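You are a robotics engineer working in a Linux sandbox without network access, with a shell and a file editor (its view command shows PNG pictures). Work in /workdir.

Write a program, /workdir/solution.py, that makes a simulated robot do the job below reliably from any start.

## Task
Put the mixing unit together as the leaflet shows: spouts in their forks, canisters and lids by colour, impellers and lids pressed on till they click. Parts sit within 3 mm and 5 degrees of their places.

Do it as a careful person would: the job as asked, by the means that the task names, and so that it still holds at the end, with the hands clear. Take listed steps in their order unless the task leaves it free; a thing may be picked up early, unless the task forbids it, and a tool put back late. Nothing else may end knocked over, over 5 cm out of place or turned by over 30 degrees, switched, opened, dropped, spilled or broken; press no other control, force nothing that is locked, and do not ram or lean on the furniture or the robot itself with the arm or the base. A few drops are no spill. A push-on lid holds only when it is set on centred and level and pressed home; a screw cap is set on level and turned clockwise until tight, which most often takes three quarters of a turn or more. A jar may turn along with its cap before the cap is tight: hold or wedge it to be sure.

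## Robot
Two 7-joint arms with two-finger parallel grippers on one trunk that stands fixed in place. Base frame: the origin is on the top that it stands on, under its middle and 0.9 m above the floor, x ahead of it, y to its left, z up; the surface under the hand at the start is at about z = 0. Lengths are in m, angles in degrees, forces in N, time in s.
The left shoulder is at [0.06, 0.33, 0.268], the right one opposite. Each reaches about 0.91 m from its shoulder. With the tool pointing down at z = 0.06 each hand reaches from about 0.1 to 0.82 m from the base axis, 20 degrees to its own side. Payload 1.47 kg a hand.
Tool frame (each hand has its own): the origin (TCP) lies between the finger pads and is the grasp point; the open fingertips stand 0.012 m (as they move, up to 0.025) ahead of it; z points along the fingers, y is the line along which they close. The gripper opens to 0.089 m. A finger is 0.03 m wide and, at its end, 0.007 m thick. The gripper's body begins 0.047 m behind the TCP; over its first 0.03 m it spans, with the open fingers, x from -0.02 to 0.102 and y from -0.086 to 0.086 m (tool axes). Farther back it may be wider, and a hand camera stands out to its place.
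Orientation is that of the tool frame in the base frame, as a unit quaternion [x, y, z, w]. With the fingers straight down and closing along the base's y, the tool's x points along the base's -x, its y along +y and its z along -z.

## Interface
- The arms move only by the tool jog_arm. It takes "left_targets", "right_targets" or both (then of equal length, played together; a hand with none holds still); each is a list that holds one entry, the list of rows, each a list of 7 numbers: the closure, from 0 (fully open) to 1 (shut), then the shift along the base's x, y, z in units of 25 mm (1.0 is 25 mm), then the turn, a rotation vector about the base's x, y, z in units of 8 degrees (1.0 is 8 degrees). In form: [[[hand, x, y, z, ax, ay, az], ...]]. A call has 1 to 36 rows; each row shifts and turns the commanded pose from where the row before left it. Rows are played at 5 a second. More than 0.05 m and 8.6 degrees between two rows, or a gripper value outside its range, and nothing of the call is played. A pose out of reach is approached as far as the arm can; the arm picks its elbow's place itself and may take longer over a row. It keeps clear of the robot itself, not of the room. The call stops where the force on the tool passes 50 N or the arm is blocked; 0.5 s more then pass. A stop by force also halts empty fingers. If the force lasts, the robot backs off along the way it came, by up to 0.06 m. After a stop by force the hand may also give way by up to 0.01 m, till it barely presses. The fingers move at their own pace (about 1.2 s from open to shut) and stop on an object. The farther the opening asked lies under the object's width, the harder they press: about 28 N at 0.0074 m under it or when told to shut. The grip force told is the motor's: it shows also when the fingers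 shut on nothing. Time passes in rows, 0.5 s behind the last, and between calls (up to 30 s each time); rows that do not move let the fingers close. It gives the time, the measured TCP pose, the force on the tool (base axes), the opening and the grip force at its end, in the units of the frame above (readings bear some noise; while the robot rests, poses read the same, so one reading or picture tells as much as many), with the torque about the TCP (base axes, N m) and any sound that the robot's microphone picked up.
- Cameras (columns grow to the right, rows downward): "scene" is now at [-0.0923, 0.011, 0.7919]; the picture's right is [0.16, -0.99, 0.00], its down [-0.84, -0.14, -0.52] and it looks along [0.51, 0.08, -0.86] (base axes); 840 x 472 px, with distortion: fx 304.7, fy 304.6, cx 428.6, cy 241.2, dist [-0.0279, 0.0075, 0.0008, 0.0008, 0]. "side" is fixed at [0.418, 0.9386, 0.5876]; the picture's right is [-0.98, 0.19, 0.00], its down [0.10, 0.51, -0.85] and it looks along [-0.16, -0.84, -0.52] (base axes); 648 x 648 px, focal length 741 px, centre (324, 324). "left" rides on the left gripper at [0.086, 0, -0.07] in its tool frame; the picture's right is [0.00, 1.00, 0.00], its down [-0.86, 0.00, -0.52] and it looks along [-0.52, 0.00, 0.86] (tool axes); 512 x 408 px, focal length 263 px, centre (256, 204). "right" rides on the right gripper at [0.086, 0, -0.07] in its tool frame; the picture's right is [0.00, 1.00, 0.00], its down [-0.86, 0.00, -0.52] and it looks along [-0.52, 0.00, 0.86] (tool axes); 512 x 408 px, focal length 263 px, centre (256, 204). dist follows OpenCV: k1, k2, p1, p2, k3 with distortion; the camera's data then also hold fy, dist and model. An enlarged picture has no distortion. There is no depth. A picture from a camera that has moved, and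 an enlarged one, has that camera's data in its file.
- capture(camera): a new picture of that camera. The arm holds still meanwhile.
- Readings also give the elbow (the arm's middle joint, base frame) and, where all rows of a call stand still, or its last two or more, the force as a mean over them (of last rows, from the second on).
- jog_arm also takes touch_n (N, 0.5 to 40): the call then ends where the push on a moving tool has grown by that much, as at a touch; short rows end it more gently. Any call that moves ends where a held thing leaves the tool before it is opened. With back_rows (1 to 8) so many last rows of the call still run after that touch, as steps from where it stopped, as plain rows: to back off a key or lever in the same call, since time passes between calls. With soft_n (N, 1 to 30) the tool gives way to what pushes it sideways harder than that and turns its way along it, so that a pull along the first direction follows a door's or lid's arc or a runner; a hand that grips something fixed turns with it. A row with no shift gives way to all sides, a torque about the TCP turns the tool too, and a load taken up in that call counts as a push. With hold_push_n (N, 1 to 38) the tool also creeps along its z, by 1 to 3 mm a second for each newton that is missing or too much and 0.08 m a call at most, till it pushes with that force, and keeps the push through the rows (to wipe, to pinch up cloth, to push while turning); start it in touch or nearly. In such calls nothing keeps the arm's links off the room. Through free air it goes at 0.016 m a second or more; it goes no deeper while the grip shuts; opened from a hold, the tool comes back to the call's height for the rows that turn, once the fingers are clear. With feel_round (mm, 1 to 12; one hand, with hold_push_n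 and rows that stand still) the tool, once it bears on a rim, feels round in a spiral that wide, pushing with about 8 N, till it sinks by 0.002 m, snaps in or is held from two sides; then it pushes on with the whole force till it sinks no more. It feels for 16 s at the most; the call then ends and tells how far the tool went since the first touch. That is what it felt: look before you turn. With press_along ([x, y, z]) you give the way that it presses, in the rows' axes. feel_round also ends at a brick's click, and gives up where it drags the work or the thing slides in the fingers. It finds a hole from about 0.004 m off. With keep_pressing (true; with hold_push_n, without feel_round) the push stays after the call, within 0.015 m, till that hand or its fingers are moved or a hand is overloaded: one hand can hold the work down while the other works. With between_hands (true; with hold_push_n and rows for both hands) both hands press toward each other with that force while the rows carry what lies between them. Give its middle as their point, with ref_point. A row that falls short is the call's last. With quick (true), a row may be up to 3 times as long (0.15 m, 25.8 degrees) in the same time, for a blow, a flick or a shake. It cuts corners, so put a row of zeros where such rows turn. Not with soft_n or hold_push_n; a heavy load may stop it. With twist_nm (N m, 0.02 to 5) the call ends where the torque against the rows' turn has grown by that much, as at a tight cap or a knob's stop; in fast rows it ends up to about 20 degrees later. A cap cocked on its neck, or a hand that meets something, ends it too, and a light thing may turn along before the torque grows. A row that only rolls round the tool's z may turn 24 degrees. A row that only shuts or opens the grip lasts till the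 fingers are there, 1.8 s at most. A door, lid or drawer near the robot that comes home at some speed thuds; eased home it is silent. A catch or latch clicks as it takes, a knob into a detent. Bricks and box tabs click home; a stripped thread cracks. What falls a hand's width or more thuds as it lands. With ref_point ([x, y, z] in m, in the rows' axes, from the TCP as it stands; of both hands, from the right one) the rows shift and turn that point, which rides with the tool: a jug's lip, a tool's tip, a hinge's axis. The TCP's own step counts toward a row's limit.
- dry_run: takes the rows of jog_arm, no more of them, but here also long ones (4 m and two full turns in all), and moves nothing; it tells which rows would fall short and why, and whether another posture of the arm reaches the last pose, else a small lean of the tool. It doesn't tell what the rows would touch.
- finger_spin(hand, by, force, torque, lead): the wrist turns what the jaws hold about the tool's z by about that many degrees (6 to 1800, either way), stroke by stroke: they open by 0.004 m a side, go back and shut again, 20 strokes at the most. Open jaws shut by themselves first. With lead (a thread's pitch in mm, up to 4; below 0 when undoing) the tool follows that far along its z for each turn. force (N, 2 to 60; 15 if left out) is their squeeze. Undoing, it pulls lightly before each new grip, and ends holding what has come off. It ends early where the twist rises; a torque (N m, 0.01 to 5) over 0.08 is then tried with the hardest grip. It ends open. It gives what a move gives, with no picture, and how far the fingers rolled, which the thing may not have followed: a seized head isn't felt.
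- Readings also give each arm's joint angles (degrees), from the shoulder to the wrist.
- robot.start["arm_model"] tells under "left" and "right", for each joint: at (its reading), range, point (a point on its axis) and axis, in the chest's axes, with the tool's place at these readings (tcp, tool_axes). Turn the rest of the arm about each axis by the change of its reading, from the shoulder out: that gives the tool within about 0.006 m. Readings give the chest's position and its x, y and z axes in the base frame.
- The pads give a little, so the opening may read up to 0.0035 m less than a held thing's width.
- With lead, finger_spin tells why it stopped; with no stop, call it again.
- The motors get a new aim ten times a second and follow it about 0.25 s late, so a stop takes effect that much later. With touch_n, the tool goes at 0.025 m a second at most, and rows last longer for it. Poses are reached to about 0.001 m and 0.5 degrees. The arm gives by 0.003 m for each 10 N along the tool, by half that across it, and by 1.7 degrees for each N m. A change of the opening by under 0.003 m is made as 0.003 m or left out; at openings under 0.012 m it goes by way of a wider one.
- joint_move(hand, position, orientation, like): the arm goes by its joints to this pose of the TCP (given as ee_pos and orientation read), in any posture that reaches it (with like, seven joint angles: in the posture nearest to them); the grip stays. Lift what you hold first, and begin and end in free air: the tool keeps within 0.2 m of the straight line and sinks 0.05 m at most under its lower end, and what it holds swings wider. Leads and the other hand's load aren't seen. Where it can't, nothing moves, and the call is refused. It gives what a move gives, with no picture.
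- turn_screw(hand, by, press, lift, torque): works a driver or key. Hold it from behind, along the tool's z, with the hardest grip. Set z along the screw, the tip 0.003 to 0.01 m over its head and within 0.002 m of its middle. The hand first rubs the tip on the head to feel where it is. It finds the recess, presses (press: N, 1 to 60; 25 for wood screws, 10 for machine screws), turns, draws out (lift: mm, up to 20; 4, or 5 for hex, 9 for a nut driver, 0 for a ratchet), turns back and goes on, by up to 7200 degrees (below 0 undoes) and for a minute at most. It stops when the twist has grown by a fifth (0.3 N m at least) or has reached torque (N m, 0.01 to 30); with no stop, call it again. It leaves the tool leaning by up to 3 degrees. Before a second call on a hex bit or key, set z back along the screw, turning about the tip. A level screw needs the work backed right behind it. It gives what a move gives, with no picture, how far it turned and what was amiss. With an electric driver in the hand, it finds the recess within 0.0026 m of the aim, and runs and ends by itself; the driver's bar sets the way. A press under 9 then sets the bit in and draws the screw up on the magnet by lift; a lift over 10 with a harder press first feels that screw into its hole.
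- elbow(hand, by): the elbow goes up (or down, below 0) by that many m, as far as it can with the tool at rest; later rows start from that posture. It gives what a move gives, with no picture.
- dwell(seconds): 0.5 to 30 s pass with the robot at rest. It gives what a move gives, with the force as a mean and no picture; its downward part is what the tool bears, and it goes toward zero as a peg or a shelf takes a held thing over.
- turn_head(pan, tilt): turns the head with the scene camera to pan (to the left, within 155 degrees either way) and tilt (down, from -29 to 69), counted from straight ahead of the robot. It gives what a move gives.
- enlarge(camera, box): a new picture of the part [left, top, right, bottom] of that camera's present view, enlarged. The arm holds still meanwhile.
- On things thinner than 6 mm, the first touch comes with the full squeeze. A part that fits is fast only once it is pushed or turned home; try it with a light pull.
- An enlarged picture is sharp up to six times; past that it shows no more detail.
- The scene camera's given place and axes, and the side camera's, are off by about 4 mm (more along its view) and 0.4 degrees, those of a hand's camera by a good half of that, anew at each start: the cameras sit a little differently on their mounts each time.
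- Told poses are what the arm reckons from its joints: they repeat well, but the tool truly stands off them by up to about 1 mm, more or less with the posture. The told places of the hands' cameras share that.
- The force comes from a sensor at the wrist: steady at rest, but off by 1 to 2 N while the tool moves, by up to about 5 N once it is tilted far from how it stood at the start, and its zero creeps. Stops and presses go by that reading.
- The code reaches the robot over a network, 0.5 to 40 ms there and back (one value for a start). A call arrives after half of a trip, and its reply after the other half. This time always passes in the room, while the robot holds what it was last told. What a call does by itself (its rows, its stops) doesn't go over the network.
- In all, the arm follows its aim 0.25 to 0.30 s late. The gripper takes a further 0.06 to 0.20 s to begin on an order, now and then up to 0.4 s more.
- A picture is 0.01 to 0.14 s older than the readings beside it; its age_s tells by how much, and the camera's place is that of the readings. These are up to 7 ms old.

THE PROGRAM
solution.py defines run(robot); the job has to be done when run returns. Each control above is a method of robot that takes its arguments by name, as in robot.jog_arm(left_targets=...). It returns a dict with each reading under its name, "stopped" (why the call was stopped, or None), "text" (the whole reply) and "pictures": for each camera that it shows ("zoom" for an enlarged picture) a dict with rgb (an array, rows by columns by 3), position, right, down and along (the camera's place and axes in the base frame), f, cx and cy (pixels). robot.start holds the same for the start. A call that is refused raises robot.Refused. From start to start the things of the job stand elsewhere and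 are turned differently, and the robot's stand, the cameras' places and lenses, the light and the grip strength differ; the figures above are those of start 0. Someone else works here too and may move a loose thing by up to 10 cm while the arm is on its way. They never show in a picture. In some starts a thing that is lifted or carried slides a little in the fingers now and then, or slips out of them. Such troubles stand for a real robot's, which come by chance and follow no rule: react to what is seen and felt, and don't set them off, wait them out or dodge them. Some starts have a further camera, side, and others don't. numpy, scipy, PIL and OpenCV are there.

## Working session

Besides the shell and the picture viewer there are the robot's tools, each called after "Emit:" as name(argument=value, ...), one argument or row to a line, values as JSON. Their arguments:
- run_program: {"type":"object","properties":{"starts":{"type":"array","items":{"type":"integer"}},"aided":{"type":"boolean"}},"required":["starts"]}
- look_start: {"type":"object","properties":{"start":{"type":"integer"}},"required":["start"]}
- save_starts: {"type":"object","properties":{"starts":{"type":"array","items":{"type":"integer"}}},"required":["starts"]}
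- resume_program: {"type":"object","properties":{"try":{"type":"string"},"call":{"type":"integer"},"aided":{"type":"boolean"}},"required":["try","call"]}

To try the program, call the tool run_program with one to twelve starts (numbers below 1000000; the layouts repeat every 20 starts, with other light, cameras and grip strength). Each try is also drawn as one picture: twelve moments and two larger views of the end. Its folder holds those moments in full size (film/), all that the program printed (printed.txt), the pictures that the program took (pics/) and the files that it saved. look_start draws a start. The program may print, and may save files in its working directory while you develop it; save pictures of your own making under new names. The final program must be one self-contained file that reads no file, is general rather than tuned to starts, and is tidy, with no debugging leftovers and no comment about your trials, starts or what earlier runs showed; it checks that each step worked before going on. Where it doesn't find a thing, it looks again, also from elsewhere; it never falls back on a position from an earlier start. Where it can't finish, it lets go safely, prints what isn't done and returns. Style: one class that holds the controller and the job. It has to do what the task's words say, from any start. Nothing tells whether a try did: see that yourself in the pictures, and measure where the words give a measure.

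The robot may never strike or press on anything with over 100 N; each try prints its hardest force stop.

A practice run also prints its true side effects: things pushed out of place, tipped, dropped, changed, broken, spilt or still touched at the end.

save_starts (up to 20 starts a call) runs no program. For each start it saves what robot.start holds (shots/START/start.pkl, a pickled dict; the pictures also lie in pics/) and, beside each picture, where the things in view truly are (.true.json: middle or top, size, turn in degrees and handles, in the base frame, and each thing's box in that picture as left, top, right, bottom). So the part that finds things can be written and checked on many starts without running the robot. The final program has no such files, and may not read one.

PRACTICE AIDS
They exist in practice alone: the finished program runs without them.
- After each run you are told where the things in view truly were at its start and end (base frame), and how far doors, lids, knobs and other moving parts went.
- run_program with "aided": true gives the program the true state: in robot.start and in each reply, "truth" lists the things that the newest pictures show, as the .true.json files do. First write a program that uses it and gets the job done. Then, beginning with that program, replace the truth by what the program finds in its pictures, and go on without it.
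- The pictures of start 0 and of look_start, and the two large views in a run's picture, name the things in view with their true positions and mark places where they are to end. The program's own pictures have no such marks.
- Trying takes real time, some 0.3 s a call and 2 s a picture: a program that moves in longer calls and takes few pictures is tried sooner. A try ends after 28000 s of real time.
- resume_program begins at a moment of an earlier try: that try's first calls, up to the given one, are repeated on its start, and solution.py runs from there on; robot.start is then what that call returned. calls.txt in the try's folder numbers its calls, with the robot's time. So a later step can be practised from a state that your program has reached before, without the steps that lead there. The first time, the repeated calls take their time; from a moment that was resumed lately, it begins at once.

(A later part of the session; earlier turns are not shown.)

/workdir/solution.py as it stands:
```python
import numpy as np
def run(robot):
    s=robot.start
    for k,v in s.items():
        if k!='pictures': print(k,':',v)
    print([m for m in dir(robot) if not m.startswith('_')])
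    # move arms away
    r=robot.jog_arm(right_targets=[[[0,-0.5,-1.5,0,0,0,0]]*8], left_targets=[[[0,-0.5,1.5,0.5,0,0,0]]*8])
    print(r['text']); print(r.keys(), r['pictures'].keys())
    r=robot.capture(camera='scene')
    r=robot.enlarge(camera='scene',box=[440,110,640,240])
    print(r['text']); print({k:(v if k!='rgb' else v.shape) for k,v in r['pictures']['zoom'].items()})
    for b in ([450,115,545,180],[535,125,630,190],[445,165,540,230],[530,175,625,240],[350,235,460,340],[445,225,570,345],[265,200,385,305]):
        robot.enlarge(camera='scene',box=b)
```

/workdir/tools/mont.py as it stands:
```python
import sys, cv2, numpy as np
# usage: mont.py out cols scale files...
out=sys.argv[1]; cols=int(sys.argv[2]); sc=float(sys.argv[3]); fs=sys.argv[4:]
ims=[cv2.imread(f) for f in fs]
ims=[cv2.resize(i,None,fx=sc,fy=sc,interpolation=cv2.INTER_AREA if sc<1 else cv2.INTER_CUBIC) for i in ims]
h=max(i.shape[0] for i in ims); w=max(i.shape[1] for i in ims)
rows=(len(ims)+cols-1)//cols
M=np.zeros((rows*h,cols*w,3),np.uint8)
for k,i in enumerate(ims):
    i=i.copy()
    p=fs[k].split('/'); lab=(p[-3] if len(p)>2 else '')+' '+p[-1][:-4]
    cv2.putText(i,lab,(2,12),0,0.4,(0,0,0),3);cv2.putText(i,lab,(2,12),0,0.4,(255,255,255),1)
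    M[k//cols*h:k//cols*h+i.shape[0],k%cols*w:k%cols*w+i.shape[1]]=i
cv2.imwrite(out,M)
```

View /workdir/tmp/a.png

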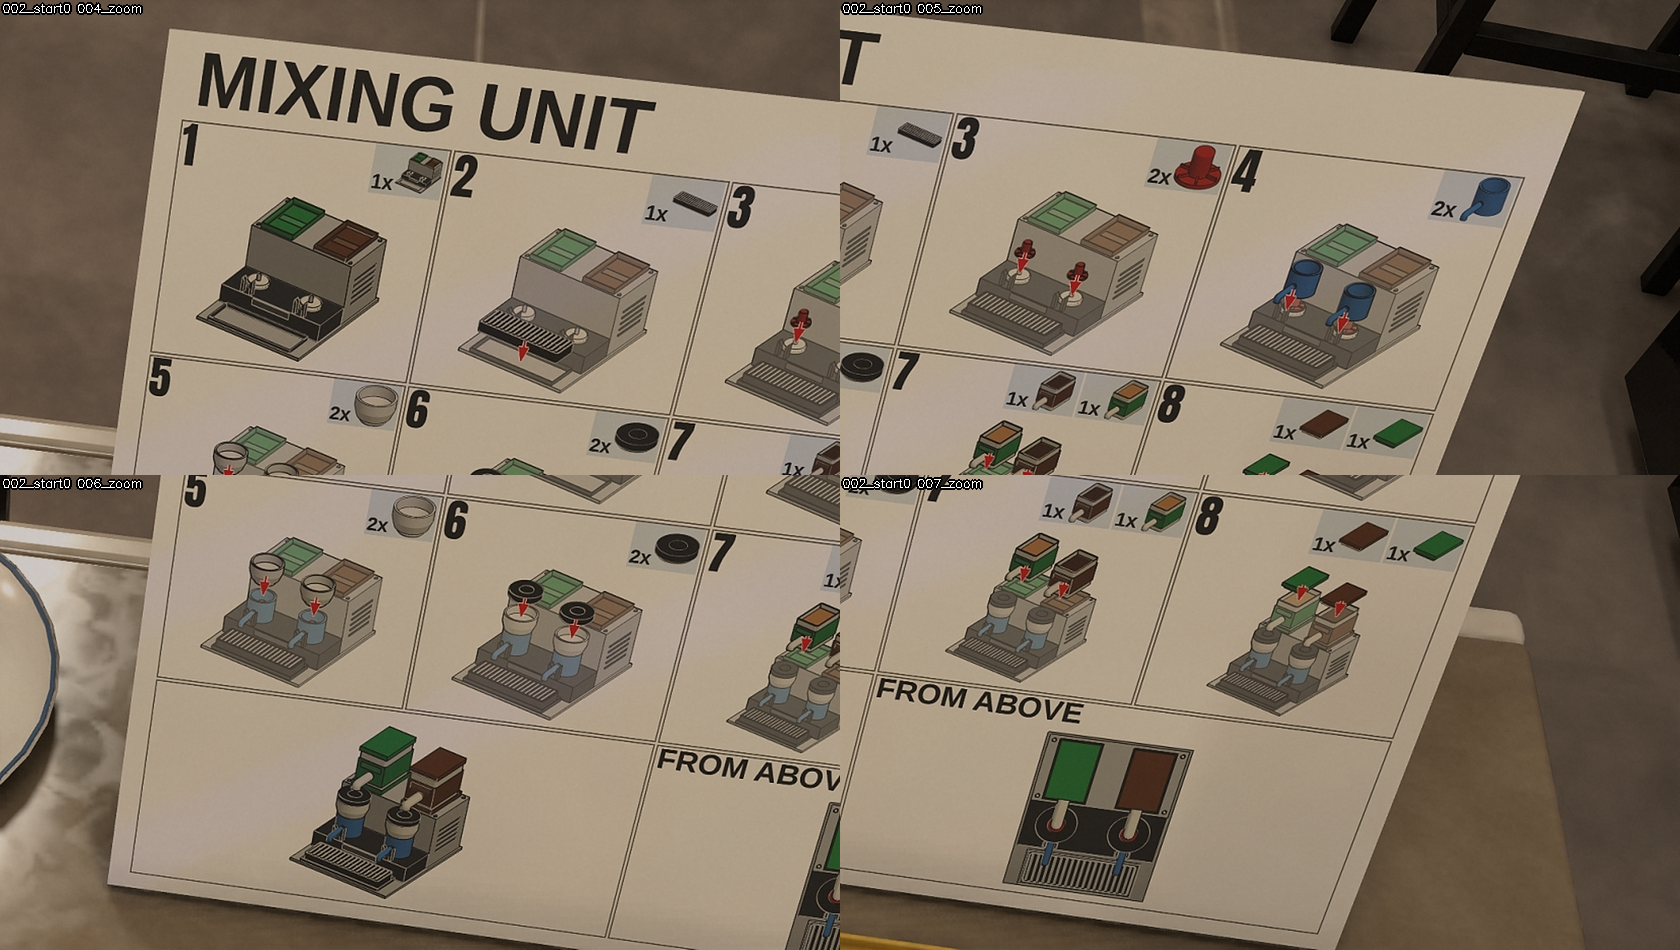

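View /workdir/tmp/b.png

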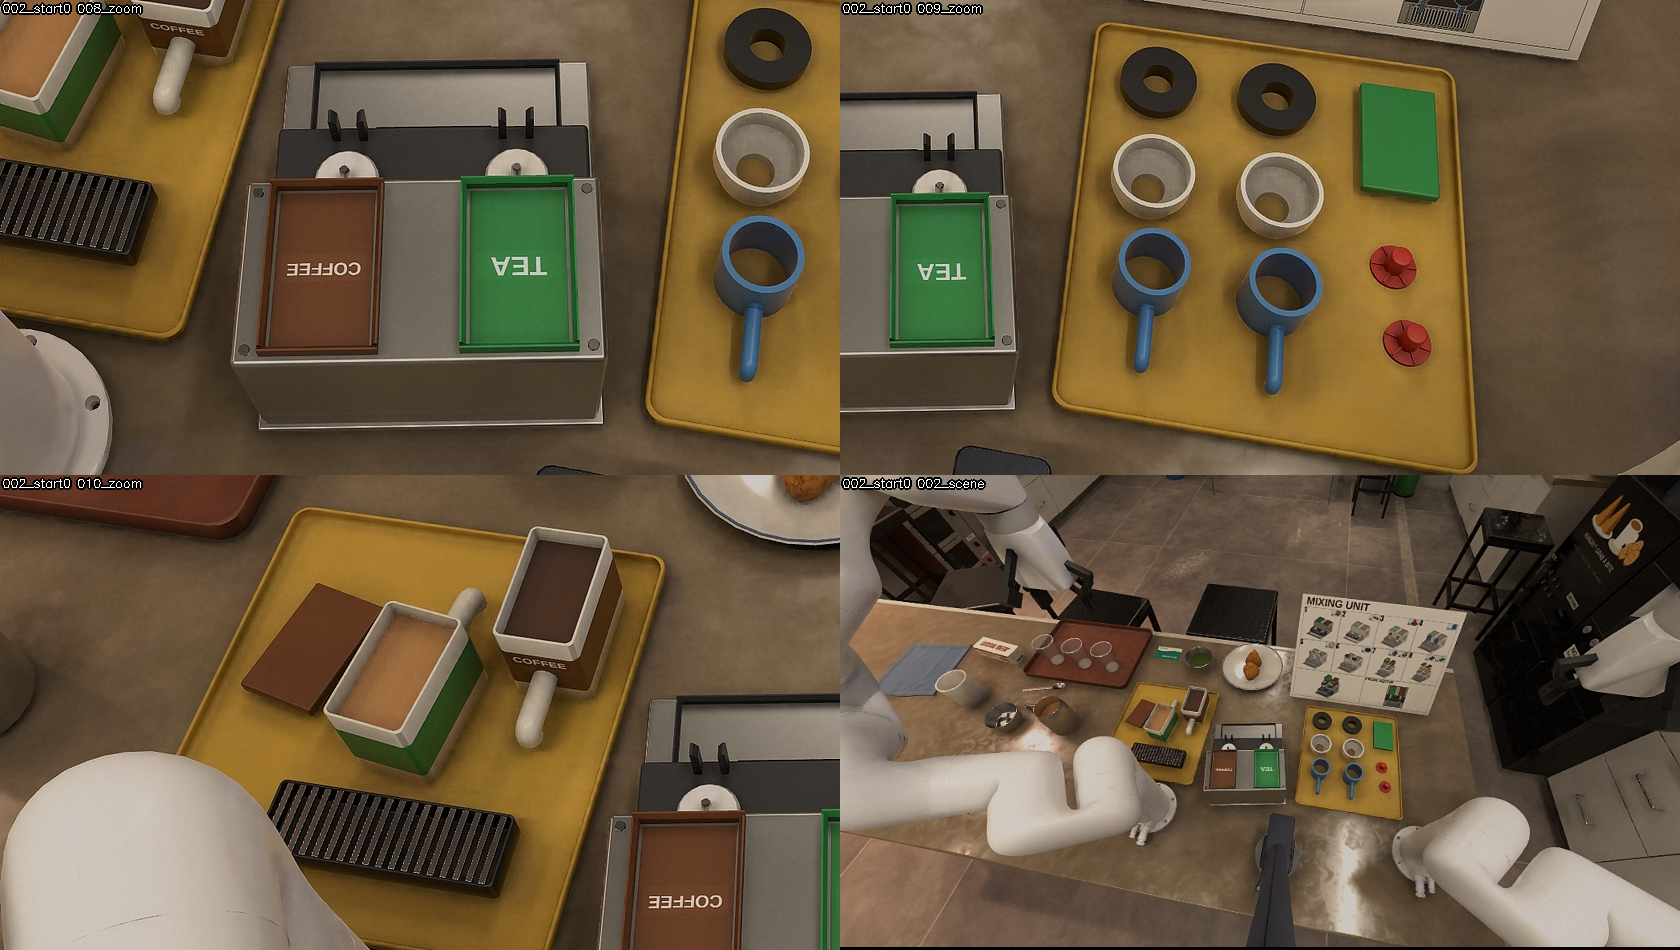

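```bash
cd /workdir; python3 tools/mont.py tmp/a.png 3 0.75 $(for i in 1 2 3 4 5 6 7 8 9; do echo shots/$i/pics/000_scene.png; done); python3 tools/mont.py tmp/b.png 3 0.75 $(for i in 10 11 12 13 14 15 16 17 18 19; do echo shots/$i/pics/000_scene.png; done)
cat > tools/tr.py <<'E'
import json,glob,pickle,sys
for i in range(20):
    T={}
    for f in glob.glob(f'shots/{i}/pics/*.true.json'):
        for t in json.load(open(f))['things']:
            T[(t['name'],tuple(t['centre']))]=t
    s=pickle.load(open(f'shots/{i}/start.pkl','rb'))
    print('==',i,s['left_ee_pos'],s['right_ee_pos'],s['head pan, tilt'],s['pictures']['scene']['position'],s['chest position'],s['arm_model']['left']['point'][0])
    print('  '+'; '.join(f"{k[0].split()[0][:2]}{k[0].split()[-1][:4]} {t['centre'][0]:.3f},{t['centre'][1]:.3f} {t['yaw']:.0f}" for k,t in sorted(T.items()) if any(w in k[0] for w in ('mixer','cani','impe','whip','steam'))))
    print('  ',{k[0].split()[-1]:(t['size'],t['foot_top_z'][0]) for k,t in T.items() if any(w in k[0] for w in ('mixer','cani','impe','whip','steam'))} if i<3 else '')
E
python3 tools/tr.py
```

```text
== 0 [0.4296, 0.1712, 0.2981] [0.3647, -0.1429, 0.3872] [9.2, 58.8] [-0.0923  0.011   0.7919] [0.0, -0.0, 0.2681] [0.06, 0.33, 0.0]
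  blcove 0.380,-0.162 -90; blcove 0.380,-0.075 -90; blcham 0.204,-0.165 -90; blcham 0.204,-0.080 -90; brlid 0.317,0.456 77; brcani 0.331,0.293 -90; grlid 0.360,-0.250 -90; grcani 0.306,0.367 82; michas 0.222,0.113 101; mipan 0.195,0.360 -90; reimpe 0.212,-0.255 -45; reimpe 0.265,-0.247 -90; whfunn 0.293,-0.162 -90; whfunn 0.293,-0.075 -90
   {'chassis': ([0.196, 0.236, 0.125], 0.0), 'pan': ([0.15, 0.048, 0.02], 0.004), 'chamber': ([0.047, 0.088, 0.042], 0.004), 'funnel': ([0.056, 0.056, 0.038], 0.004), 'cover': ([0.056, 0.056, 0.016], 0.004), 'canister': ([0.052, 0.134, 0.07], 0.004), 'impeller': ([0.031, 0.031, 0.022], 0.004), 'lid': ([0.054, 0.087, 0.015], 0.004)}
== 1 [0.3837, 0.078, 0.3807] [0.3269, -0.2158, 0.3787] [6.9, 61.7] [-0.0952  0.0078  0.7885] [0.0, 0.0001, 0.2681] [0.06, 0.33, 0.0]
  blcove 0.429,-0.112 -27; blcove 0.430,-0.212 -90; blcham 0.231,-0.196 85; blcham 0.254,-0.130 -90; brlid 0.366,0.423 117; brcani 0.381,0.243 -90; grlid 0.410,-0.300 -90; grcani 0.381,0.330 -90; michas 0.320,0.060 -90; mipan 0.245,0.310 -90; reimpe 0.199,-0.300 -113; reimpe 0.319,-0.312 11; whfunn 0.334,-0.220 -2; whfunn 0.343,-0.125 -90
   {'chassis': ([0.196, 0.236, 0.125], 0.0), 'pan': ([0.15, 0.048, 0.02], 0.004), 'chamber': ([0.047, 0.088, 0.042], 0.004), 'funnel': ([0.056, 0.056, 0.038], 0.004), 'cover': ([0.056, 0.056, 0.016], 0.004), 'canister': ([0.052, 0.134, 0.07], 0.004), 'impeller': ([0.031, 0.031, 0.022], 0.004), 'lid': ([0.054, 0.087, 0.015], 0.004)}
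== 2 [0.4556, 0.0787, 0.3834] [0.409, -0.2158, 0.32] [1.6, 62.9] [-0.0962  0.0017  0.7872] [-0.0002, -0.0001, 0.2681] [0.06, 0.33, 0.0]
  blcove 0.430,-0.125 -90; blcove 0.443,-0.216 147; blcham 0.211,-0.207 -94; blcham 0.254,-0.130 -90; brlid 0.405,0.417 -90; brcani 0.381,0.243 -90; grlid 0.410,-0.300 -90; grcani 0.312,0.329 88; michas 0.271,0.038 -91; mipan 0.260,0.402 180; reimpe 0.261,-0.309 134; reimpe 0.331,-0.282 -26; whfunn 0.343,-0.212 -90; whfunn 0.343,-0.125 -90
   {'chassis': ([0.196, 0.236, 0.125], 0.0), 'pan': ([0.15, 0.048, 0.02], 0.004), 'chamber': ([0.047, 0.088, 0.042], 0.004), 'funnel': ([0.056, 0.056, 0.038], 0.004), 'cover': ([0.056, 0.056, 0.016], 0.004), 'canister': ([0.052, 0.134, 0.07], 0.004), 'impeller': ([0.031, 0.031, 0.022], 0.004), 'lid': ([0.054, 0.087, 0.015], 0.004)}
== 3 [0.4026, 0.3696, 0.3823] [0.4629, -0.0003, 0.3222] [25.3, 61.7] [-0.1011  0.0279  0.7885] [-0.0001, -0.0003, 0.2678] [0.06, 0.33, 0.0]
  blcove 0.430,-0.062 -90; blcove 0.452,0.019 -39; blcham 0.254,-0.065 -90; blcham 0.254,0.020 -90; brlid 0.412,0.578 100; brcani 0.380,0.393 -90; grlid 0.410,-0.150 -90; grcani 0.380,0.480 -90; michas 0.320,0.210 -90; mipan 0.258,0.562 -180; reimpe 0.207,-0.164 -89; reimpe 0.316,-0.131 -130; whfunn 0.343,-0.062 -90; whfunn 0.363,0.041 -50
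   
== 4 [0.3425, 0.1892, 0.3755] [0.3645, -0.1439, 0.3324] [3.3, 63.2] [-0.0967  0.0036  0.7868] [0.0, 0.0002, 0.2679] [0.06, 0.33, 0.0]
  blcove 0.380,-0.162 -90; blcove 0.380,-0.075 -90; blcham 0.202,-0.075 170; blcham 0.204,-0.165 -90; brlid 0.355,0.467 -90; brcani 0.331,0.293 -90; grlid 0.360,-0.250 -90; grcani 0.335,0.378 106; michas 0.270,0.110 -90; mipan 0.195,0.360 -90; reimpe 0.190,-0.247 -90; reimpe 0.265,-0.247 -90; whfunn 0.293,-0.162 -90; whfunn 0.293,-0.075 -90
   
== 5 [0.4387, 0.1478, 0.293] [0.4193, -0.196, 0.3095] [7.3, 60.3] [-0.0936  0.0085  0.7901] [-0.0, -0.0001, 0.268] [0.06, 0.33, 0.0]
  blcove 0.380,-0.162 -90; blcove 0.380,-0.075 -90; blcham 0.204,-0.165 -90; blcham 0.204,-0.080 -90; brlid 0.355,0.467 -90; brcani 0.331,0.293 -90; grlid 0.360,-0.250 -90; grcani 0.330,0.380 -90; michas 0.270,0.110 -90; mipan 0.195,0.360 -90; reimpe 0.174,-0.254 -145; reimpe 0.265,-0.247 -90; whfunn 0.293,-0.162 -90; whfunn 0.293,-0.075 -90
   
== 6 [0.3713, 0.1243, 0.3871] [0.3515, -0.1724, 0.3831] [8.2, 64.9] [-0.0992  0.0088  0.7851] [-0.0, -0.0002, 0.2681] [0.06, 0.33, 0.0]
  blcove 0.368,-0.137 -92; blcove 0.380,-0.212 -90; blcham 0.150,-0.117 -125; blcham 0.182,-0.217 -68; brlid 0.355,0.417 -90; brcani 0.331,0.243 -90; grlid 0.341,-0.300 -3; grcani 0.331,0.330 -90; michas 0.270,0.060 -90; mipan 0.196,0.374 -70; reimpe 0.205,-0.307 -173; reimpe 0.265,-0.297 -90; whfunn 0.293,-0.212 -90; whfunn 0.293,-0.125 -90
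   
== 7 [0.3708, 0.1271, 0.3825] [0.3487, -0.1782, 0.3855] [12.2, 63.4] [-0.0982  0.0134  0.7866] [0.0001, 0.0, 0.2679] [0.06, 0.33, 0.0]
  blcove 0.380,-0.162 -90; blcove 0.392,-0.059 166; blcham 0.204,-0.165 -90; blcham 0.204,-0.080 -90; brlid 0.326,0.467 -165; brcani 0.331,0.293 -90; grlid 0.360,-0.250 -90; grcani 0.331,0.380 -90; michas 0.270,0.110 -90; mipan 0.197,0.404 -85; reimpe 0.151,-0.254 -95; reimpe 0.265,-0.247 -90; whfunn 0.293,-0.162 -90; whfunn 0.293,-0.075 -90
   
== 8 [0.4137, 0.2071, 0.2915] [0.3876, -0.0575, 0.3387] [18.5, 60.8] [-0.0971  0.0211  0.7896] [0.0001, 0.0001, 0.2682] [0.06, 0.33, 0.0]
  blcove 0.430,-0.112 -90; blcove 0.430,-0.025 -90; blcham 0.244,-0.009 -125; blcham 0.254,-0.115 -90; brlid 0.405,0.517 -90; brcani 0.381,0.343 -90; grlid 0.410,-0.200 -90; grcani 0.380,0.430 -90; michas 0.320,0.160 -90; mipan 0.245,0.410 -90; reimpe 0.239,-0.175 -45; reimpe 0.315,-0.197 -90; whfunn 0.343,-0.112 -90; whfunn 0.355,-0.013 105
   
== 9 [0.3508, 0.1735, 0.3419] [0.3629, -0.1475, 0.3545] [18.8, 62.6] [-0.0993  0.0207  0.7875] [-0.0, -0.0, 0.2681] [0.06, 0.33, 0.0]
  blcove 0.427,-0.144 -91; blcove 0.430,-0.075 -90; blcham 0.254,-0.165 -90; blcham 0.254,-0.080 -90; brlid 0.366,0.465 -59; brcani 0.381,0.293 -90; grlid 0.410,-0.250 -90; grcani 0.380,0.380 -90; michas 0.372,0.109 178; mipan 0.245,0.360 -90; reimpe 0.204,-0.255 107; reimpe 0.253,-0.229 179; whfunn 0.343,-0.162 -90; whfunn 0.343,-0.075 -90
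   
== 10 [0.3958, 0.2914, 0.2964] [0.378, -0.1013, 0.3534] [18.6, 63.6] [-0.1003  0.02    0.7864] [-0.0, 0.0002, 0.2679] [0.06, 0.33, 0.0]
  blcove 0.393,-0.007 135; blcove 0.399,-0.115 74; blcham 0.162,-0.032 -107; blcham 0.204,-0.115 -90; brlid 0.247,0.525 -91; brcani 0.331,0.343 -90; grlid 0.360,-0.200 -90; grcani 0.330,0.430 -90; michas 0.270,0.160 -90; mipan 0.195,0.410 -90; reimpe 0.176,-0.183 -138; reimpe 0.250,-0.199 -99; whfunn 0.293,-0.112 -90; whfunn 0.293,-0.025 -90
   
== 11 [0.3727, 0.1188, 0.2967] [0.3986, -0.2347, 0.2992] [3.8, 60.6] [-0.0935  0.0044  0.7899] [0.0, -0.0, 0.2681] [0.06, 0.33, 0.0]
  blcove 0.430,-0.212 -90; blcove 0.430,-0.125 -90; blcham 0.217,-0.127 9; blcham 0.254,-0.215 -90; brlid 0.405,0.417 -90; brcani 0.381,0.243 -90; grlid 0.410,-0.300 -90; grcani 0.381,0.330 -90; michas 0.320,0.060 -90; mipan 0.245,0.310 -90; reimpe 0.230,-0.289 54; reimpe 0.299,-0.284 -152; whfunn 0.343,-0.212 -90; whfunn 0.343,-0.125 -90
   
== 12 [0.3535, 0.1691, 0.392] [0.3755, -0.1113, 0.3359] [14.0, 63.2] [-0.0985  0.0153  0.7868] [0.0001, 0.0002, 0.2679] [0.06, 0.33, 0.0]
  blcove 0.380,-0.162 -90; blcove 0.380,-0.075 -90; blcham 0.198,-0.063 -176; blcham 0.204,-0.165 -90; brlid 0.339,0.484 -96; brcani 0.331,0.293 -90; grlid 0.346,-0.246 117; grcani 0.330,0.380 -90; michas 0.270,0.110 -90; mipan 0.195,0.360 -90; reimpe 0.216,-0.272 -19; reimpe 0.265,-0.247 -90; whfunn 0.293,-0.162 -90; whfunn 0.293,-0.075 -90
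   
== 13 [0.4432, 0.1332, 0.2855] [0.3499, -0.1758, 0.3325] [6.2, 64.2] [-0.0981  0.0067  0.7858] [-0.0001, 0.0, 0.268] [0.06, 0.33, 0.0]
  blcove 0.380,-0.212 -90; blcove 0.380,-0.125 -90; blcham 0.176,-0.107 -114; blcham 0.204,-0.215 -90; brlid 0.277,0.417 -51; brcani 0.331,0.243 -90; grlid 0.360,-0.300 -90; grcani 0.331,0.330 -90; michas 0.270,0.060 -90; mipan 0.166,0.308 87; reimpe 0.152,-0.297 -61; reimpe 0.240,-0.292 165; whfunn 0.293,-0.212 -90; whfunn 0.293,-0.125 -90
   
== 14 [0.3731, 0.1183, 0.3042] [0.4137, -0.2079, 0.3191] [2.9, 61.4] [-0.0944  0.0033  0.7889] [-0.0001, 0.0, 0.2681] [0.06, 0.33, 0.0]
  blcove 0.430,-0.212 -90; blcove 0.439,-0.108 -173; blcham 0.208,-0.223 -174; blcham 0.208,-0.111 -137; brlid 0.405,0.417 -90; brcani 0.366,0.229 -87; grlid 0.410,-0.300 -90; grcani 0.381,0.330 -90; michas 0.320,0.060 -90; mipan 0.245,0.310 -90; reimpe 0.221,-0.313 84; reimpe 0.315,-0.297 -90; whfunn 0.343,-0.212 -90; whfunn 0.353,-0.121 81
   
== 15 [0.3737, 0.1183, 0.3698] [0.3193, -0.2274, 0.3673] [8.5, 61.2] [-0.0949  0.0097  0.789 ] [0.0, 0.0001, 0.2679] [0.06, 0.33, 0.0]
  blcove 0.430,-0.212 -90; blcove 0.430,-0.125 -90; blcham 0.254,-0.215 -90; blcham 0.254,-0.130 -90; brlid 0.405,0.417 -90; brcani 0.379,0.240 69; grlid 0.410,-0.300 -90; grcani 0.381,0.330 -90; michas 0.320,0.060 -90; mipan 0.245,0.310 -90; reimpe 0.258,-0.318 -79; reimpe 0.315,-0.297 -90; whfunn 0.343,-0.125 -90; whfunn 0.347,-0.219 106
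   
== 16 [0.3868, 0.2537, 0.3127] [0.3879, -0.0583, 0.3213] [11.4, 62.8] [-0.0973  0.0125  0.7873] [0.0, -0.0001, 0.2681] [0.06, 0.33, 0.0]
  blcove 0.380,-0.112 -90; blcove 0.380,-0.025 -90; blcham 0.204,-0.115 -90; blcham 0.204,-0.030 -90; brlid 0.355,0.517 -90; brcani 0.331,0.343 -90; grlid 0.360,-0.200 -90; grcani 0.330,0.430 -90; michas 0.270,0.160 -90; mipan 0.184,0.432 -90; reimpe 0.190,-0.197 -90; reimpe 0.265,-0.197 -90; whfunn 0.293,-0.112 -90; whfunn 0.293,-0.025 -90
   
== 17 [0.3644, 0.1429, 0.3627] [0.3694, -0.1303, 0.3461] [14.1, 61.5] [-0.0964  0.0159  0.7888] [0.0001, 0.0001, 0.2679] [0.06, 0.33, 0.0]
  blcove 0.430,-0.162 -90; blcove 0.430,-0.075 -90; blcham 0.217,-0.183 -96; blcham 0.254,-0.080 -90; brlid 0.405,0.467 -90; brcani 0.381,0.293 -90; grlid 0.410,-0.250 -90; grcani 0.380,0.380 -90; michas 0.320,0.110 -90; mipan 0.245,0.360 -90; reimpe 0.240,-0.247 -90; reimpe 0.315,-0.247 -90; whfunn 0.343,-0.162 -90; whfunn 0.343,-0.075 -90
   
== 18 [0.4174, 0.1992, 0.3197] [0.3755, -0.1143, 0.3511] [17.2, 63.5] [-0.0997  0.0187  0.7866] [-0.0001, 0.0, 0.268] [0.06, 0.33, 0.0]
  blcove 0.380,-0.075 -90; blcove 0.396,-0.157 122; blcham 0.204,-0.165 -90; blcham 0.204,-0.080 -90; brlid 0.355,0.467 -90; brcani 0.356,0.297 92; grlid 0.360,-0.250 -90; grcani 0.330,0.380 -90; michas 0.270,0.110 -90; mipan 0.195,0.360 -90; reimpe 0.172,-0.248 -75; reimpe 0.250,-0.262 -53; whfunn 0.293,-0.075 -90; whfunn 0.301,-0.148 173
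   
== 19 [0.3749, 0.1138, 0.3616] [0.4315, -0.264, 0.2967] [10.3, 64.2] [-0.0988  0.0111  0.7857] [-0.0, 0.0, 0.2679] [0.06, 0.33, 0.0]
  blcove 0.384,-0.229 84; blcove 0.393,-0.122 173; blcham 0.194,-0.118 -36; blcham 0.204,-0.215 -90; brlid 0.316,0.431 81; brcani 0.331,0.243 -90; grlid 0.360,-0.300 -90; grcani 0.331,0.330 -90; michas 0.270,0.060 -90; mipan 0.185,0.377 -97; reimpe 0.150,-0.273 136; reimpe 0.232,-0.306 -66; whfunn 0.293,-0.212 -90; whfunn 0.293,-0.125 -90
   
```

View /workdir/tmp/a.png

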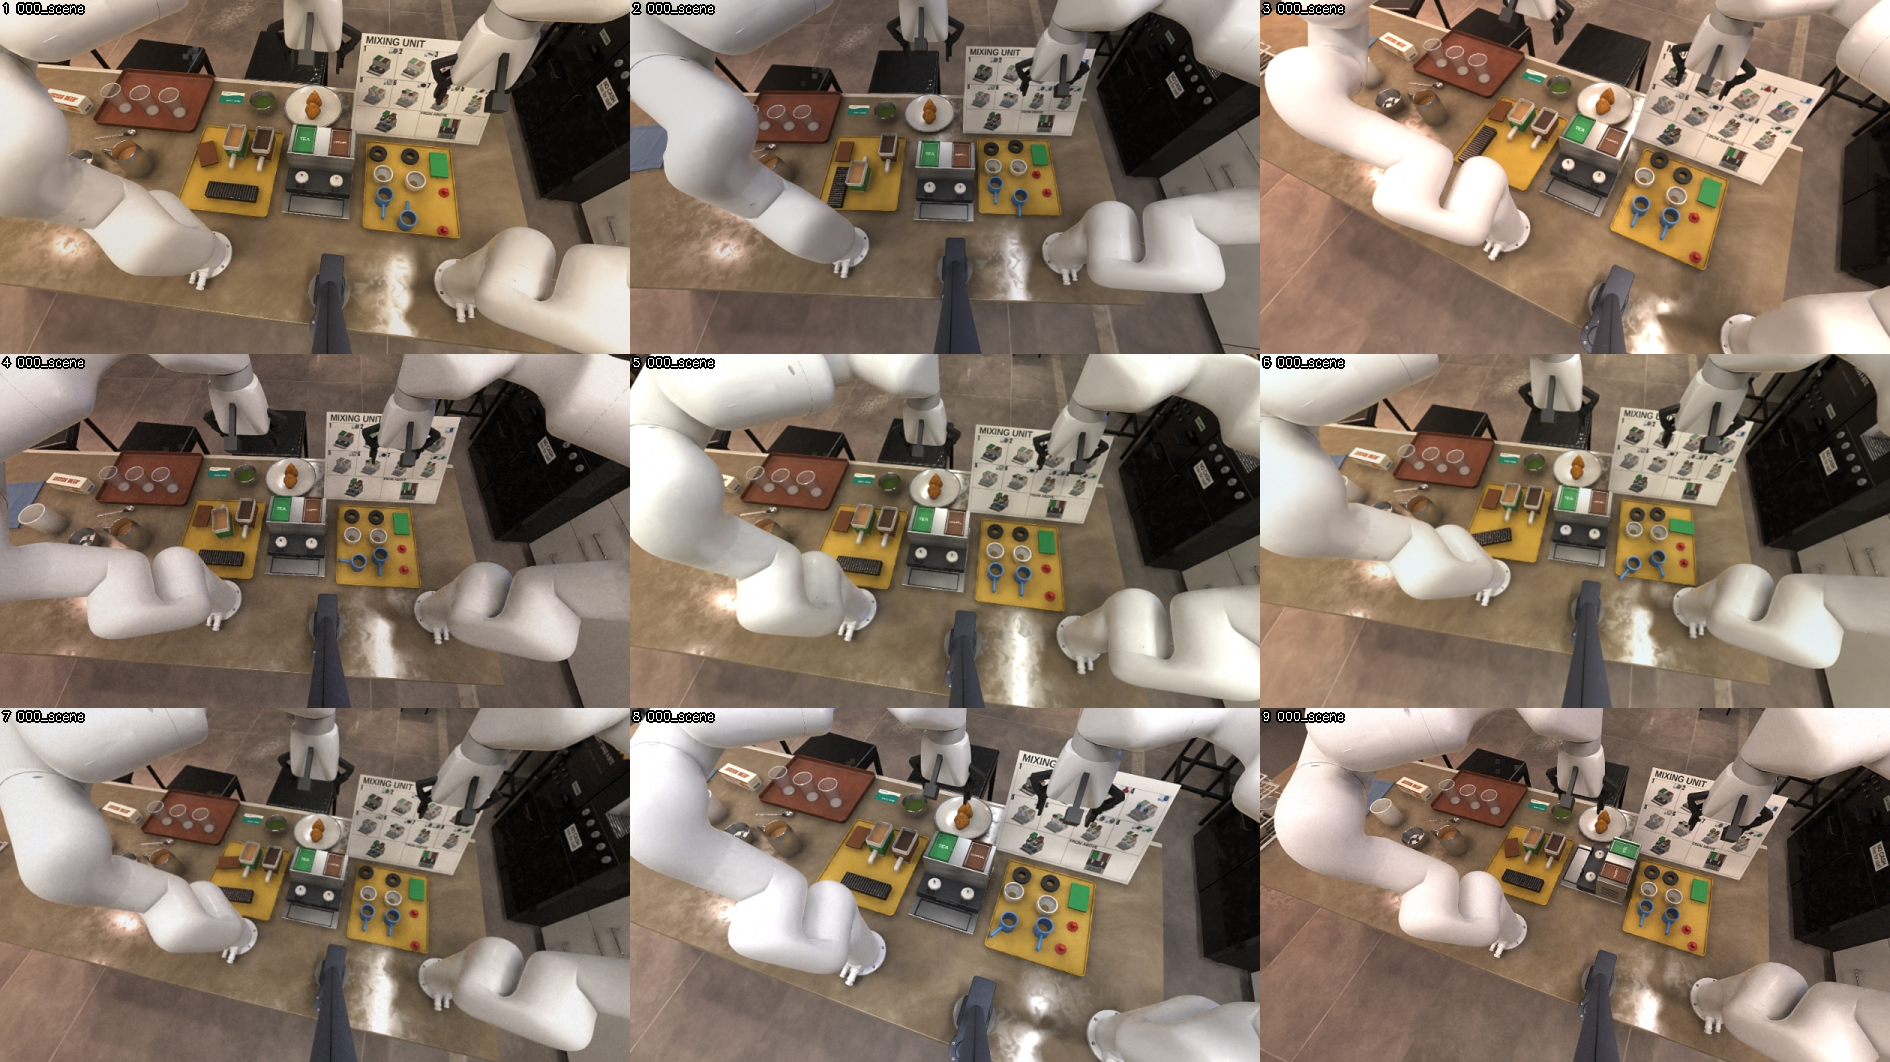

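View /workdir/tmp/b.png

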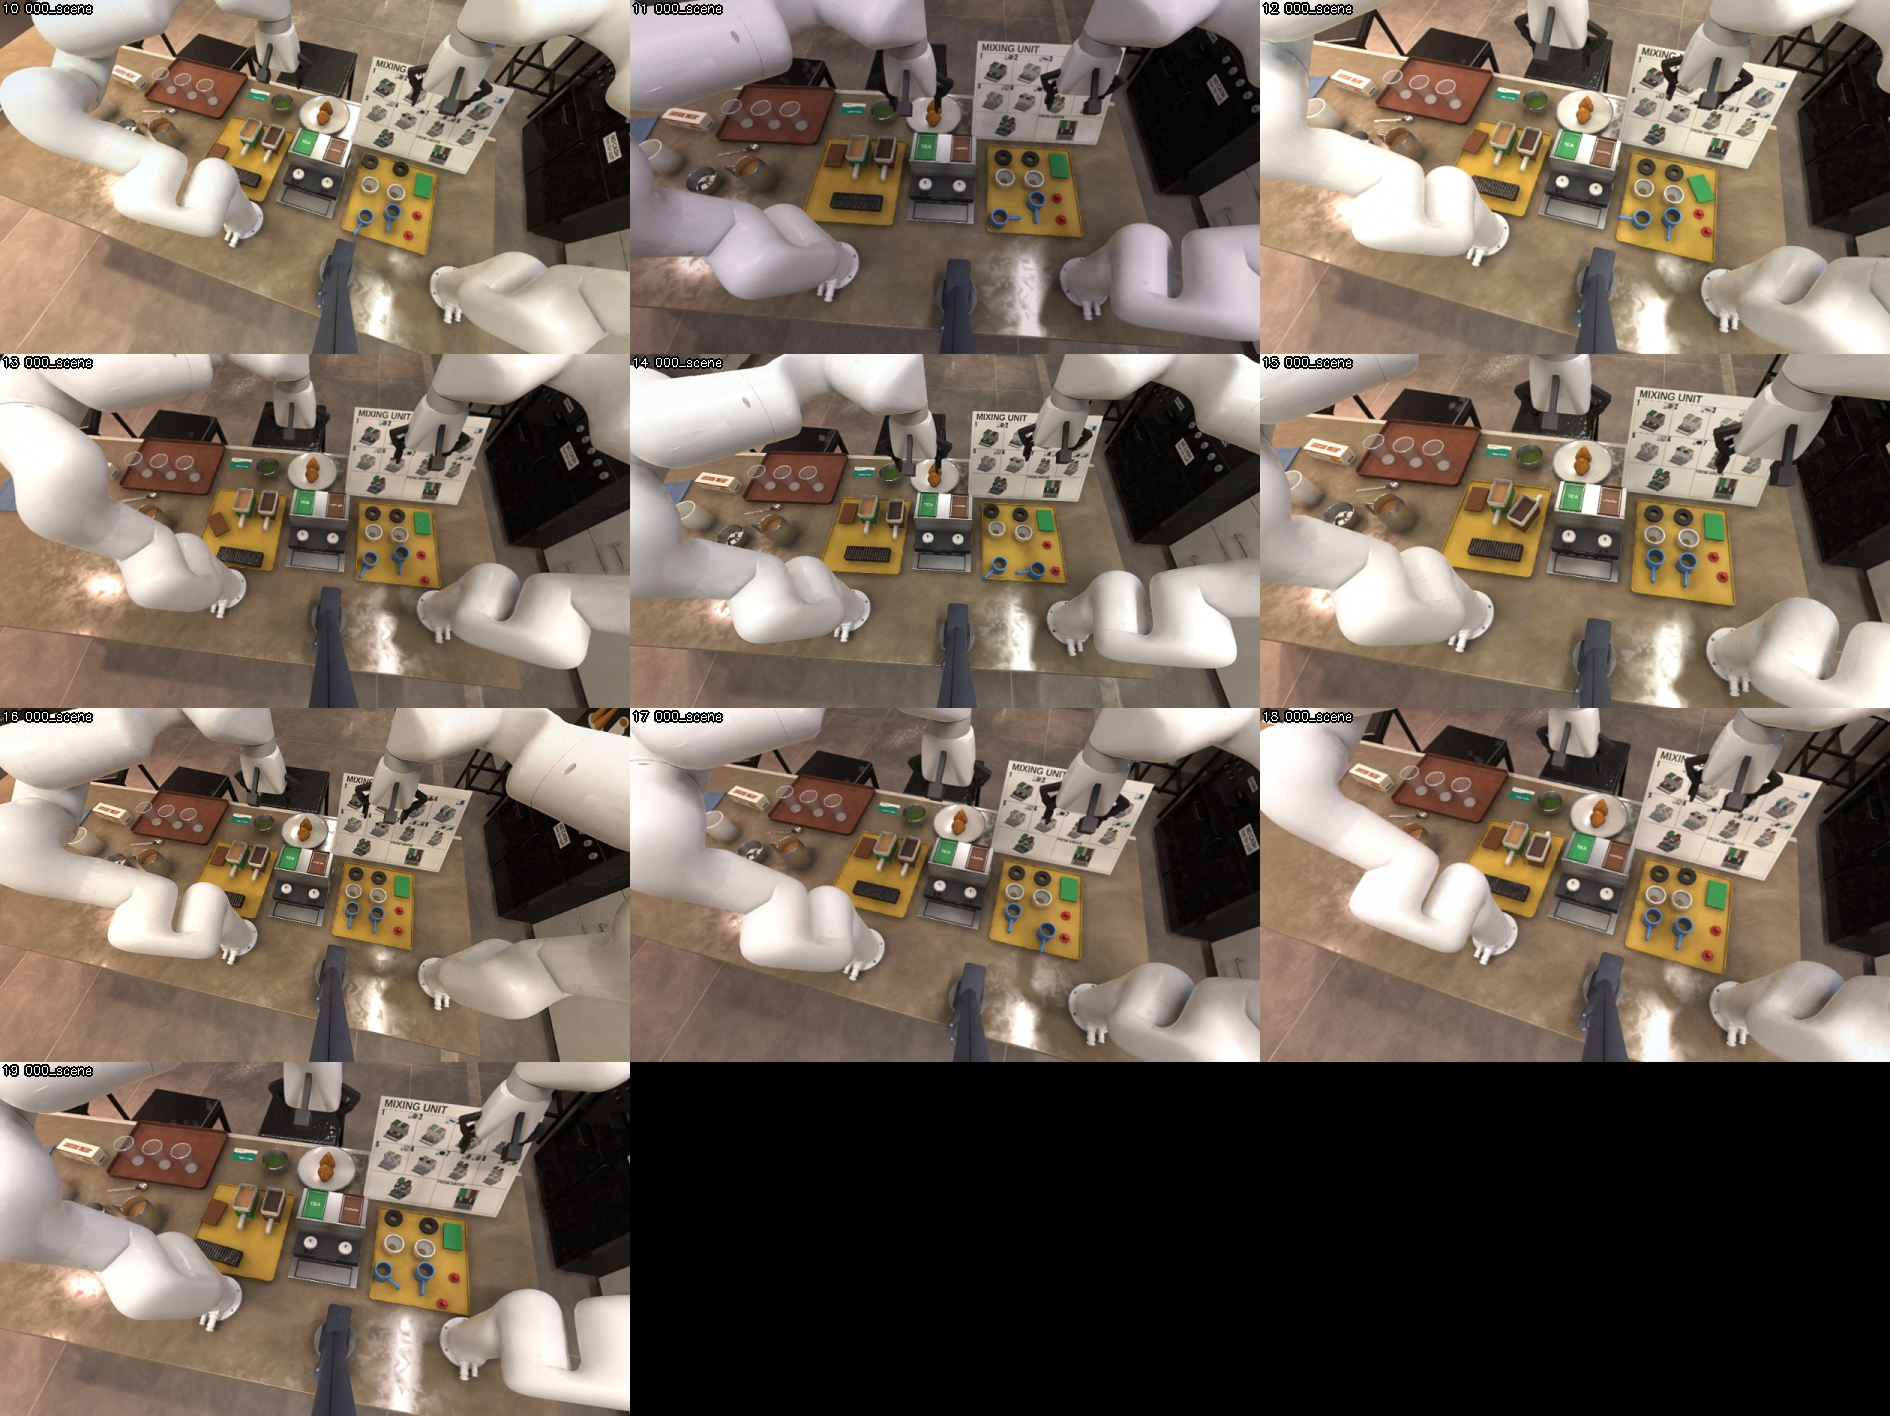

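```bash
cd /workdir; cat > tools/devbase.py <<'E'
import numpy as np, pickle, time
from scipy.spatial.transform import Rotation as Rot
DOWN=np.diag([-1.,1,-1])
def Rz(d): return Rot.from_euler('z',d,degrees=True).as_matrix()
def Ry(d): return Rot.from_euler('y',d,degrees=True).as_matrix()
def Rx(d): return Rot.from_euler('x',d,degrees=True).as_matrix()
class Dev:
    def __init__(s,robot):
        s.r=robot; s.st=robot.start; s.cl={'left':0,'right':0}; s.pics=[]
    def pose(s,h): return np.array(s.st[h+'_ee_pos']),Rot.from_quat(s.st[h+'_orientation']).as_matrix()
    def rows(s,h,p,R,step=0.03,cl=None,frm=None):
        p0,R0=frm or s.pose(h); d=np.array(p)-p0; w=np.degrees(Rot.from_matrix(R@R0.T).as_rotvec())
        n=int(max(1,np.ceil(np.linalg.norm(d)/step),np.ceil(np.linalg.norm(w)/8)))
        if cl is not None: s.cl[h]=cl
        return [[s.cl[h],*(d/n/0.025).tolist(),*(w/n/8).tolist()]]*n
    def go(s,h,p,R,step=0.03,cl=None,**k):
        rows=s.rows(h,p,R,step,cl)
        for i in range(0,len(rows),36):
            s.st=s.r.jog_arm(**{h+'_targets':[rows[i:i+36]]},**k)
        q,Q=s.pose(h)
        print('go',h,np.round(p,3),'err',np.round((q-p)*1000,1),round(np.degrees(Rot.from_matrix(Q@R.T).magnitude()),2),s.st['stopped'],s.st[h+'_joint angles'],s.st['time'])
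    def pic(s,cam,box=None,tag=''):
        r=s.r.capture(camera=cam) if box is None else s.r.enlarge(camera=cam,box=[int(b) for b in box])
        p=dict(r['pictures'][cam if box is None else 'zoom']); p['cam']=cam; p['tag']=tag
        p['st']={k:v for k,v in s.st.items() if k not in('pictures','text','arm_model')}
        s.pics.append(p); return p
    def view(s,h,pt,dist,yaw,pitch=0):
        R=Rz(yaw)@DOWN@Ry(pitch)
        c=np.array(pt)-dist*R@np.array([-0.516,0,0.857])
        s.go(h,c-R@np.array([0.086,0,-0.07]),R)
    def zoom(s,h,z,tag='',c=(256,204)):
        return s.pic(h,[c[0]-256/z,c[1]-204/z,c[0]+256/z,c[1]+204/z],tag)
    def save(s): pickle.dump(s.pics,open('pics.pkl','wb'))
E
cat tools/devbase.py > solution.py; cat >> solution.py <<'E'
def run(robot):
    d=Dev(robot)
    try:
        t=time.time()
        d.go('right',[0.3,-0.35,0.33],DOWN)
        C=[0.27,0.11,0.06]
        for yaw in (-30,0,45,90,135,180,225):
            d.view('left',C,0.27,yaw)
            d.zoom('left',1.5,'ch')
            if yaw in(0,45,90):
                d.view('left',[0.235,0.16,0.06],0.24,yaw); d.zoom('left',4,'shaft')
                d.view('left',[0.18,0.16,0.01],0.3,yaw); d.zoom('left',4,'pan')
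                d.view('left',[0.33,0.16,0.125],0.18,yaw); d.zoom('left',2.5,'bay')
            print(time.time()-t)
        r=robot.capture(camera='left'); print(r.keys(), r['text'])
        for yaw in (135,45,0): d.view('left',C,0.27,yaw)
        for yaw in (0,45,90,135,180):
            d.view('left',[0.34,0.37,0.04],0.27,yaw); d.zoom('left',1.8,'can')
        for yaw in (180,135):
            d.view('left',[0.195,0.36,0.02],0.27,yaw); d.zoom('left',2.5,'pan')
        d.go('left',[0.35,0.4,0.3],Rz(90)@DOWN)
        for yaw in (0,-45,-90,-135):
            d.view('right',[0.22,-0.08,0.03],0.27,yaw); d.zoom('right',4,'cham')
            d.view('right',[0.293,-0.075,0.03],0.27,yaw); d.zoom('right',5,'fun')
            d.view('right',[0.265,-0.247,0.015],0.25,yaw); d.zoom('right',6,'imp')
            if yaw>-100:
                d.view('right',[0.38,-0.075,0.015],0.27,yaw); d.zoom('right',5,'cov')
                d.view('right',[0.36,-0.25,0.015],0.22,yaw); d.zoom('right',3,'lid')
        print(time.time()-t)
        r=robot.dry_run(right_targets=[[[0,-4,-2,-4,0,0,0],[0,-4,-2,0,0,0,0],[0,0,0,0,0,0,30]]]); print(r)
    finally: d.save()
E
```

```text
(no output)
```

Emit:
run_program(
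  starts=[5],
)

```text
start 5: the program ran to its end; ended at 87 s after 89 calls; force stops 0; side effects: none; picture: runs/003_start5/film.png
truly, at the start (base frame, m): mixer chassis middle [0.27, 0.11, 0.063], turned -90.0 degrees; mixer drip pan middle [0.195, 0.36, 0.014], turned -90.0 degrees; blue whipper chamber middle [0.204, -0.08, 0.025], turned -90.0 degrees; white mixer funnel middle [0.293, -0.075, 0.023], turned -90.0 degrees; black steam cover middle [0.38, -0.075, 0.012], turned -90.0 degrees; green tea canister middle [0.33, 0.38, 0.039], turned -90.0 degrees; blue whipper chamber middle [0.204, -0.165, 0.025], turned -90.0 degrees; white mixer funnel middle [0.293, -0.162, 0.023], turned -90.0 degrees; black steam cover middle [0.38, -0.162, 0.012], turned -90.0 degrees; brown coffee canister middle [0.331, 0.293, 0.039], turned -90.0 degrees; red impeller middle [0.174, -0.254, 0.015], turned -145.0 degrees; green canister lid middle [0.36, -0.25, 0.012], turned -90.0 degrees; red impeller middle [0.265, -0.247, 0.015], turned -90.0 degrees; brown canister lid middle [0.355, 0.467, 0.012], turned -90.0 degrees; mixing unit leaflet middle [0.555, -0.18, 0.133], turned -90.0 degrees; samosa middle [0.52, 0.165, 0.032], turned 90.0 degrees
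truly, at the end (base frame, m): mixer chassis middle [0.27, 0.11, 0.063], turned -90.0 degrees; mixer drip pan middle [0.195, 0.36, 0.014], turned -90.0 degrees; blue whipper chamber middle [0.204, -0.08, 0.025], turned -90.0 degrees; white mixer funnel middle [0.293, -0.075, 0.023], turned -90.0 degrees; black steam cover middle [0.38, -0.075, 0.012], turned -90.0 degrees; green tea canister middle [0.33, 0.38, 0.039], turned -90.0 degrees; blue whipper chamber middle [0.204, -0.165, 0.025], turned -90.0 degrees; white mixer funnel middle [0.293, -0.162, 0.023], turned -90.0 degrees; black steam cover middle [0.38, -0.162, 0.012], turned -90.0 degrees; brown coffee canister middle [0.331, 0.293, 0.039], turned -90.0 degrees; red impeller middle [0.174, -0.254, 0.015], turned -145.0 degrees; green canister lid middle [0.36, -0.25, 0.012], turned -90.0 degrees; red impeller middle [0.265, -0.247, 0.015], turned -90.0 degrees; brown canister lid middle [0.355, 0.467, 0.012], turned -90.0 degrees; yellow draining tray middle [0.28, -0.16, 0.006], turned -90.0 degrees; mixing unit leaflet middle [0.555, -0.18, 0.133], turned -90.0 degrees
8, 86.7, -75.8] 51.0
go right [ 0.167 -0.08   0.191] err [-1.3  0.5 -0.1] 0.11 None [76.9, -39.4, -8.9, 156.6, -6.5, 62.7, -107.0] 54.1
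go right [ 0.24  -0.075  0.191] err [ 1.2 -0.5 -0.2] 0.26 None [73.0, -30.4, -17.2, 150.2, -9.9, 59.6, -116.9] 55.4
go right [ 0.222 -0.247  0.159] err [-0.8  0.4  0.3] 0.16 None [53.0, -70.1, -25.0, 172.1, -23.9, 77.4, -130.5] 57.4
go right [ 0.327 -0.075  0.176] err [ 1.4 -0.4  0.1] 0.26 None [74.4, -17.7, -29.7, 141.6, -10.6, 54.7, -127.8] 59.4
go right [ 0.332 -0.25   0.134] err [-2.  -0.8  0.2] 0.43 None [54.9, -38.7, -40.2, 160.4, -29.7, 54.5, -140.5] 61.2
go right [ 0.182 -0.042  0.191] err [ 0.2  1.  -0.3] 0.49 None [67.7, -28.6, -0.9, 149.9, -0.1, 58.9, -68.1] 63.7
go right [ 0.255 -0.037  0.191] err [ 1.7 -0.7  0.3] 0.12 None [63.3, -20.5, -6.9, 143.5, -3.0, 57.0, -76.5] 64.8
go right [ 0.235 -0.217  0.159] err [-1.2  0.2 -0.2] 0.26 None [50.0, -58.0, -16.9, 169.8, -15.5, 67.6, -88.3] 67.0
go right [ 0.342 -0.037  0.176] err [0.4 0.8 0.2] 0.12 None [62.8, -8.5, -16.3, 134.7, -3.0, 53.5, -86.5] 69.4
go right [ 0.341 -0.231  0.134] err [-0.1 -0.6 -0.7] 0.26 None [47.7, -30.1, -29.5, 158.5, -18.5, 49.6, -101.2] 71.4
go right [ 0.22  -0.027  0.191] err [-1.2  0.7  0.4] 0.23 None [56.5, -22.5, 5.6, 145.2, 2.4, 57.2, -29.5] 73.8
go right [ 0.293 -0.022  0.191] err [ 1.4 -0.8  0.2] 0.3 None [52.2, -13.2, 0.4, 137.1, 0.4, 56.4, -37.8] 75.0
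go right [ 0.265 -0.204  0.159] err [-1.2  0.2 -0.5] 0.27 None [42.8, -45.8, -11.4, 165.3, -9.2, 60.5, -50.7] 77.0
go right [ 0.38  -0.022  0.176] err [0.7 1.2 1. ] 0.23 None [50.6, -1.0, -6.5, 126.8, -0.3, 54.3, -45.8] 79.2
go right [ 0.36  -0.222  0.134] err [-0.9 -0.9 -0.9] 0.23 None [39.5, -23.2, -20.4, 155.3, -10.9, 47.0, -62.0] 81.2
go right [ 0.258 -0.042  0.191] err [-0.  -0.5 -0.3] 0.42 None [45.1, -21.4, 9.9, 144.2, 4.1, 57.1, 7.4] 83.5
go right [ 0.331 -0.037  0.191] err [ 0.5 -0.6 -0.2] 0.41 None [41.0, -11.2, 5.8, 135.2, 1.8, 55.8, 0.8] 84.7
go right [ 0.295 -0.217  0.159] err [-0.3  0.4 -0. ] 0.27 None [33.1, -39.5, -7.3, 162.3, -5.5, 56.9, -14.5] 86.7
110.61966609954834
{'stopped': None, 'text': 'right hand would fall short: row 1, 2, 3 (row 1: joint 2, 4 at its end (1 is at the shoulder); short by 0.015 m and 0.0 degrees; no clear posture reaches the last pose from here)', 'right hand would fall short': 'row 1, 2, 3 (row 1: joint 2, 4 at its end (1 is at the shoulder); short by 0.015 m and 0.0 degrees; no clear posture reaches the last pose from here)', 'pictures': {}}
```

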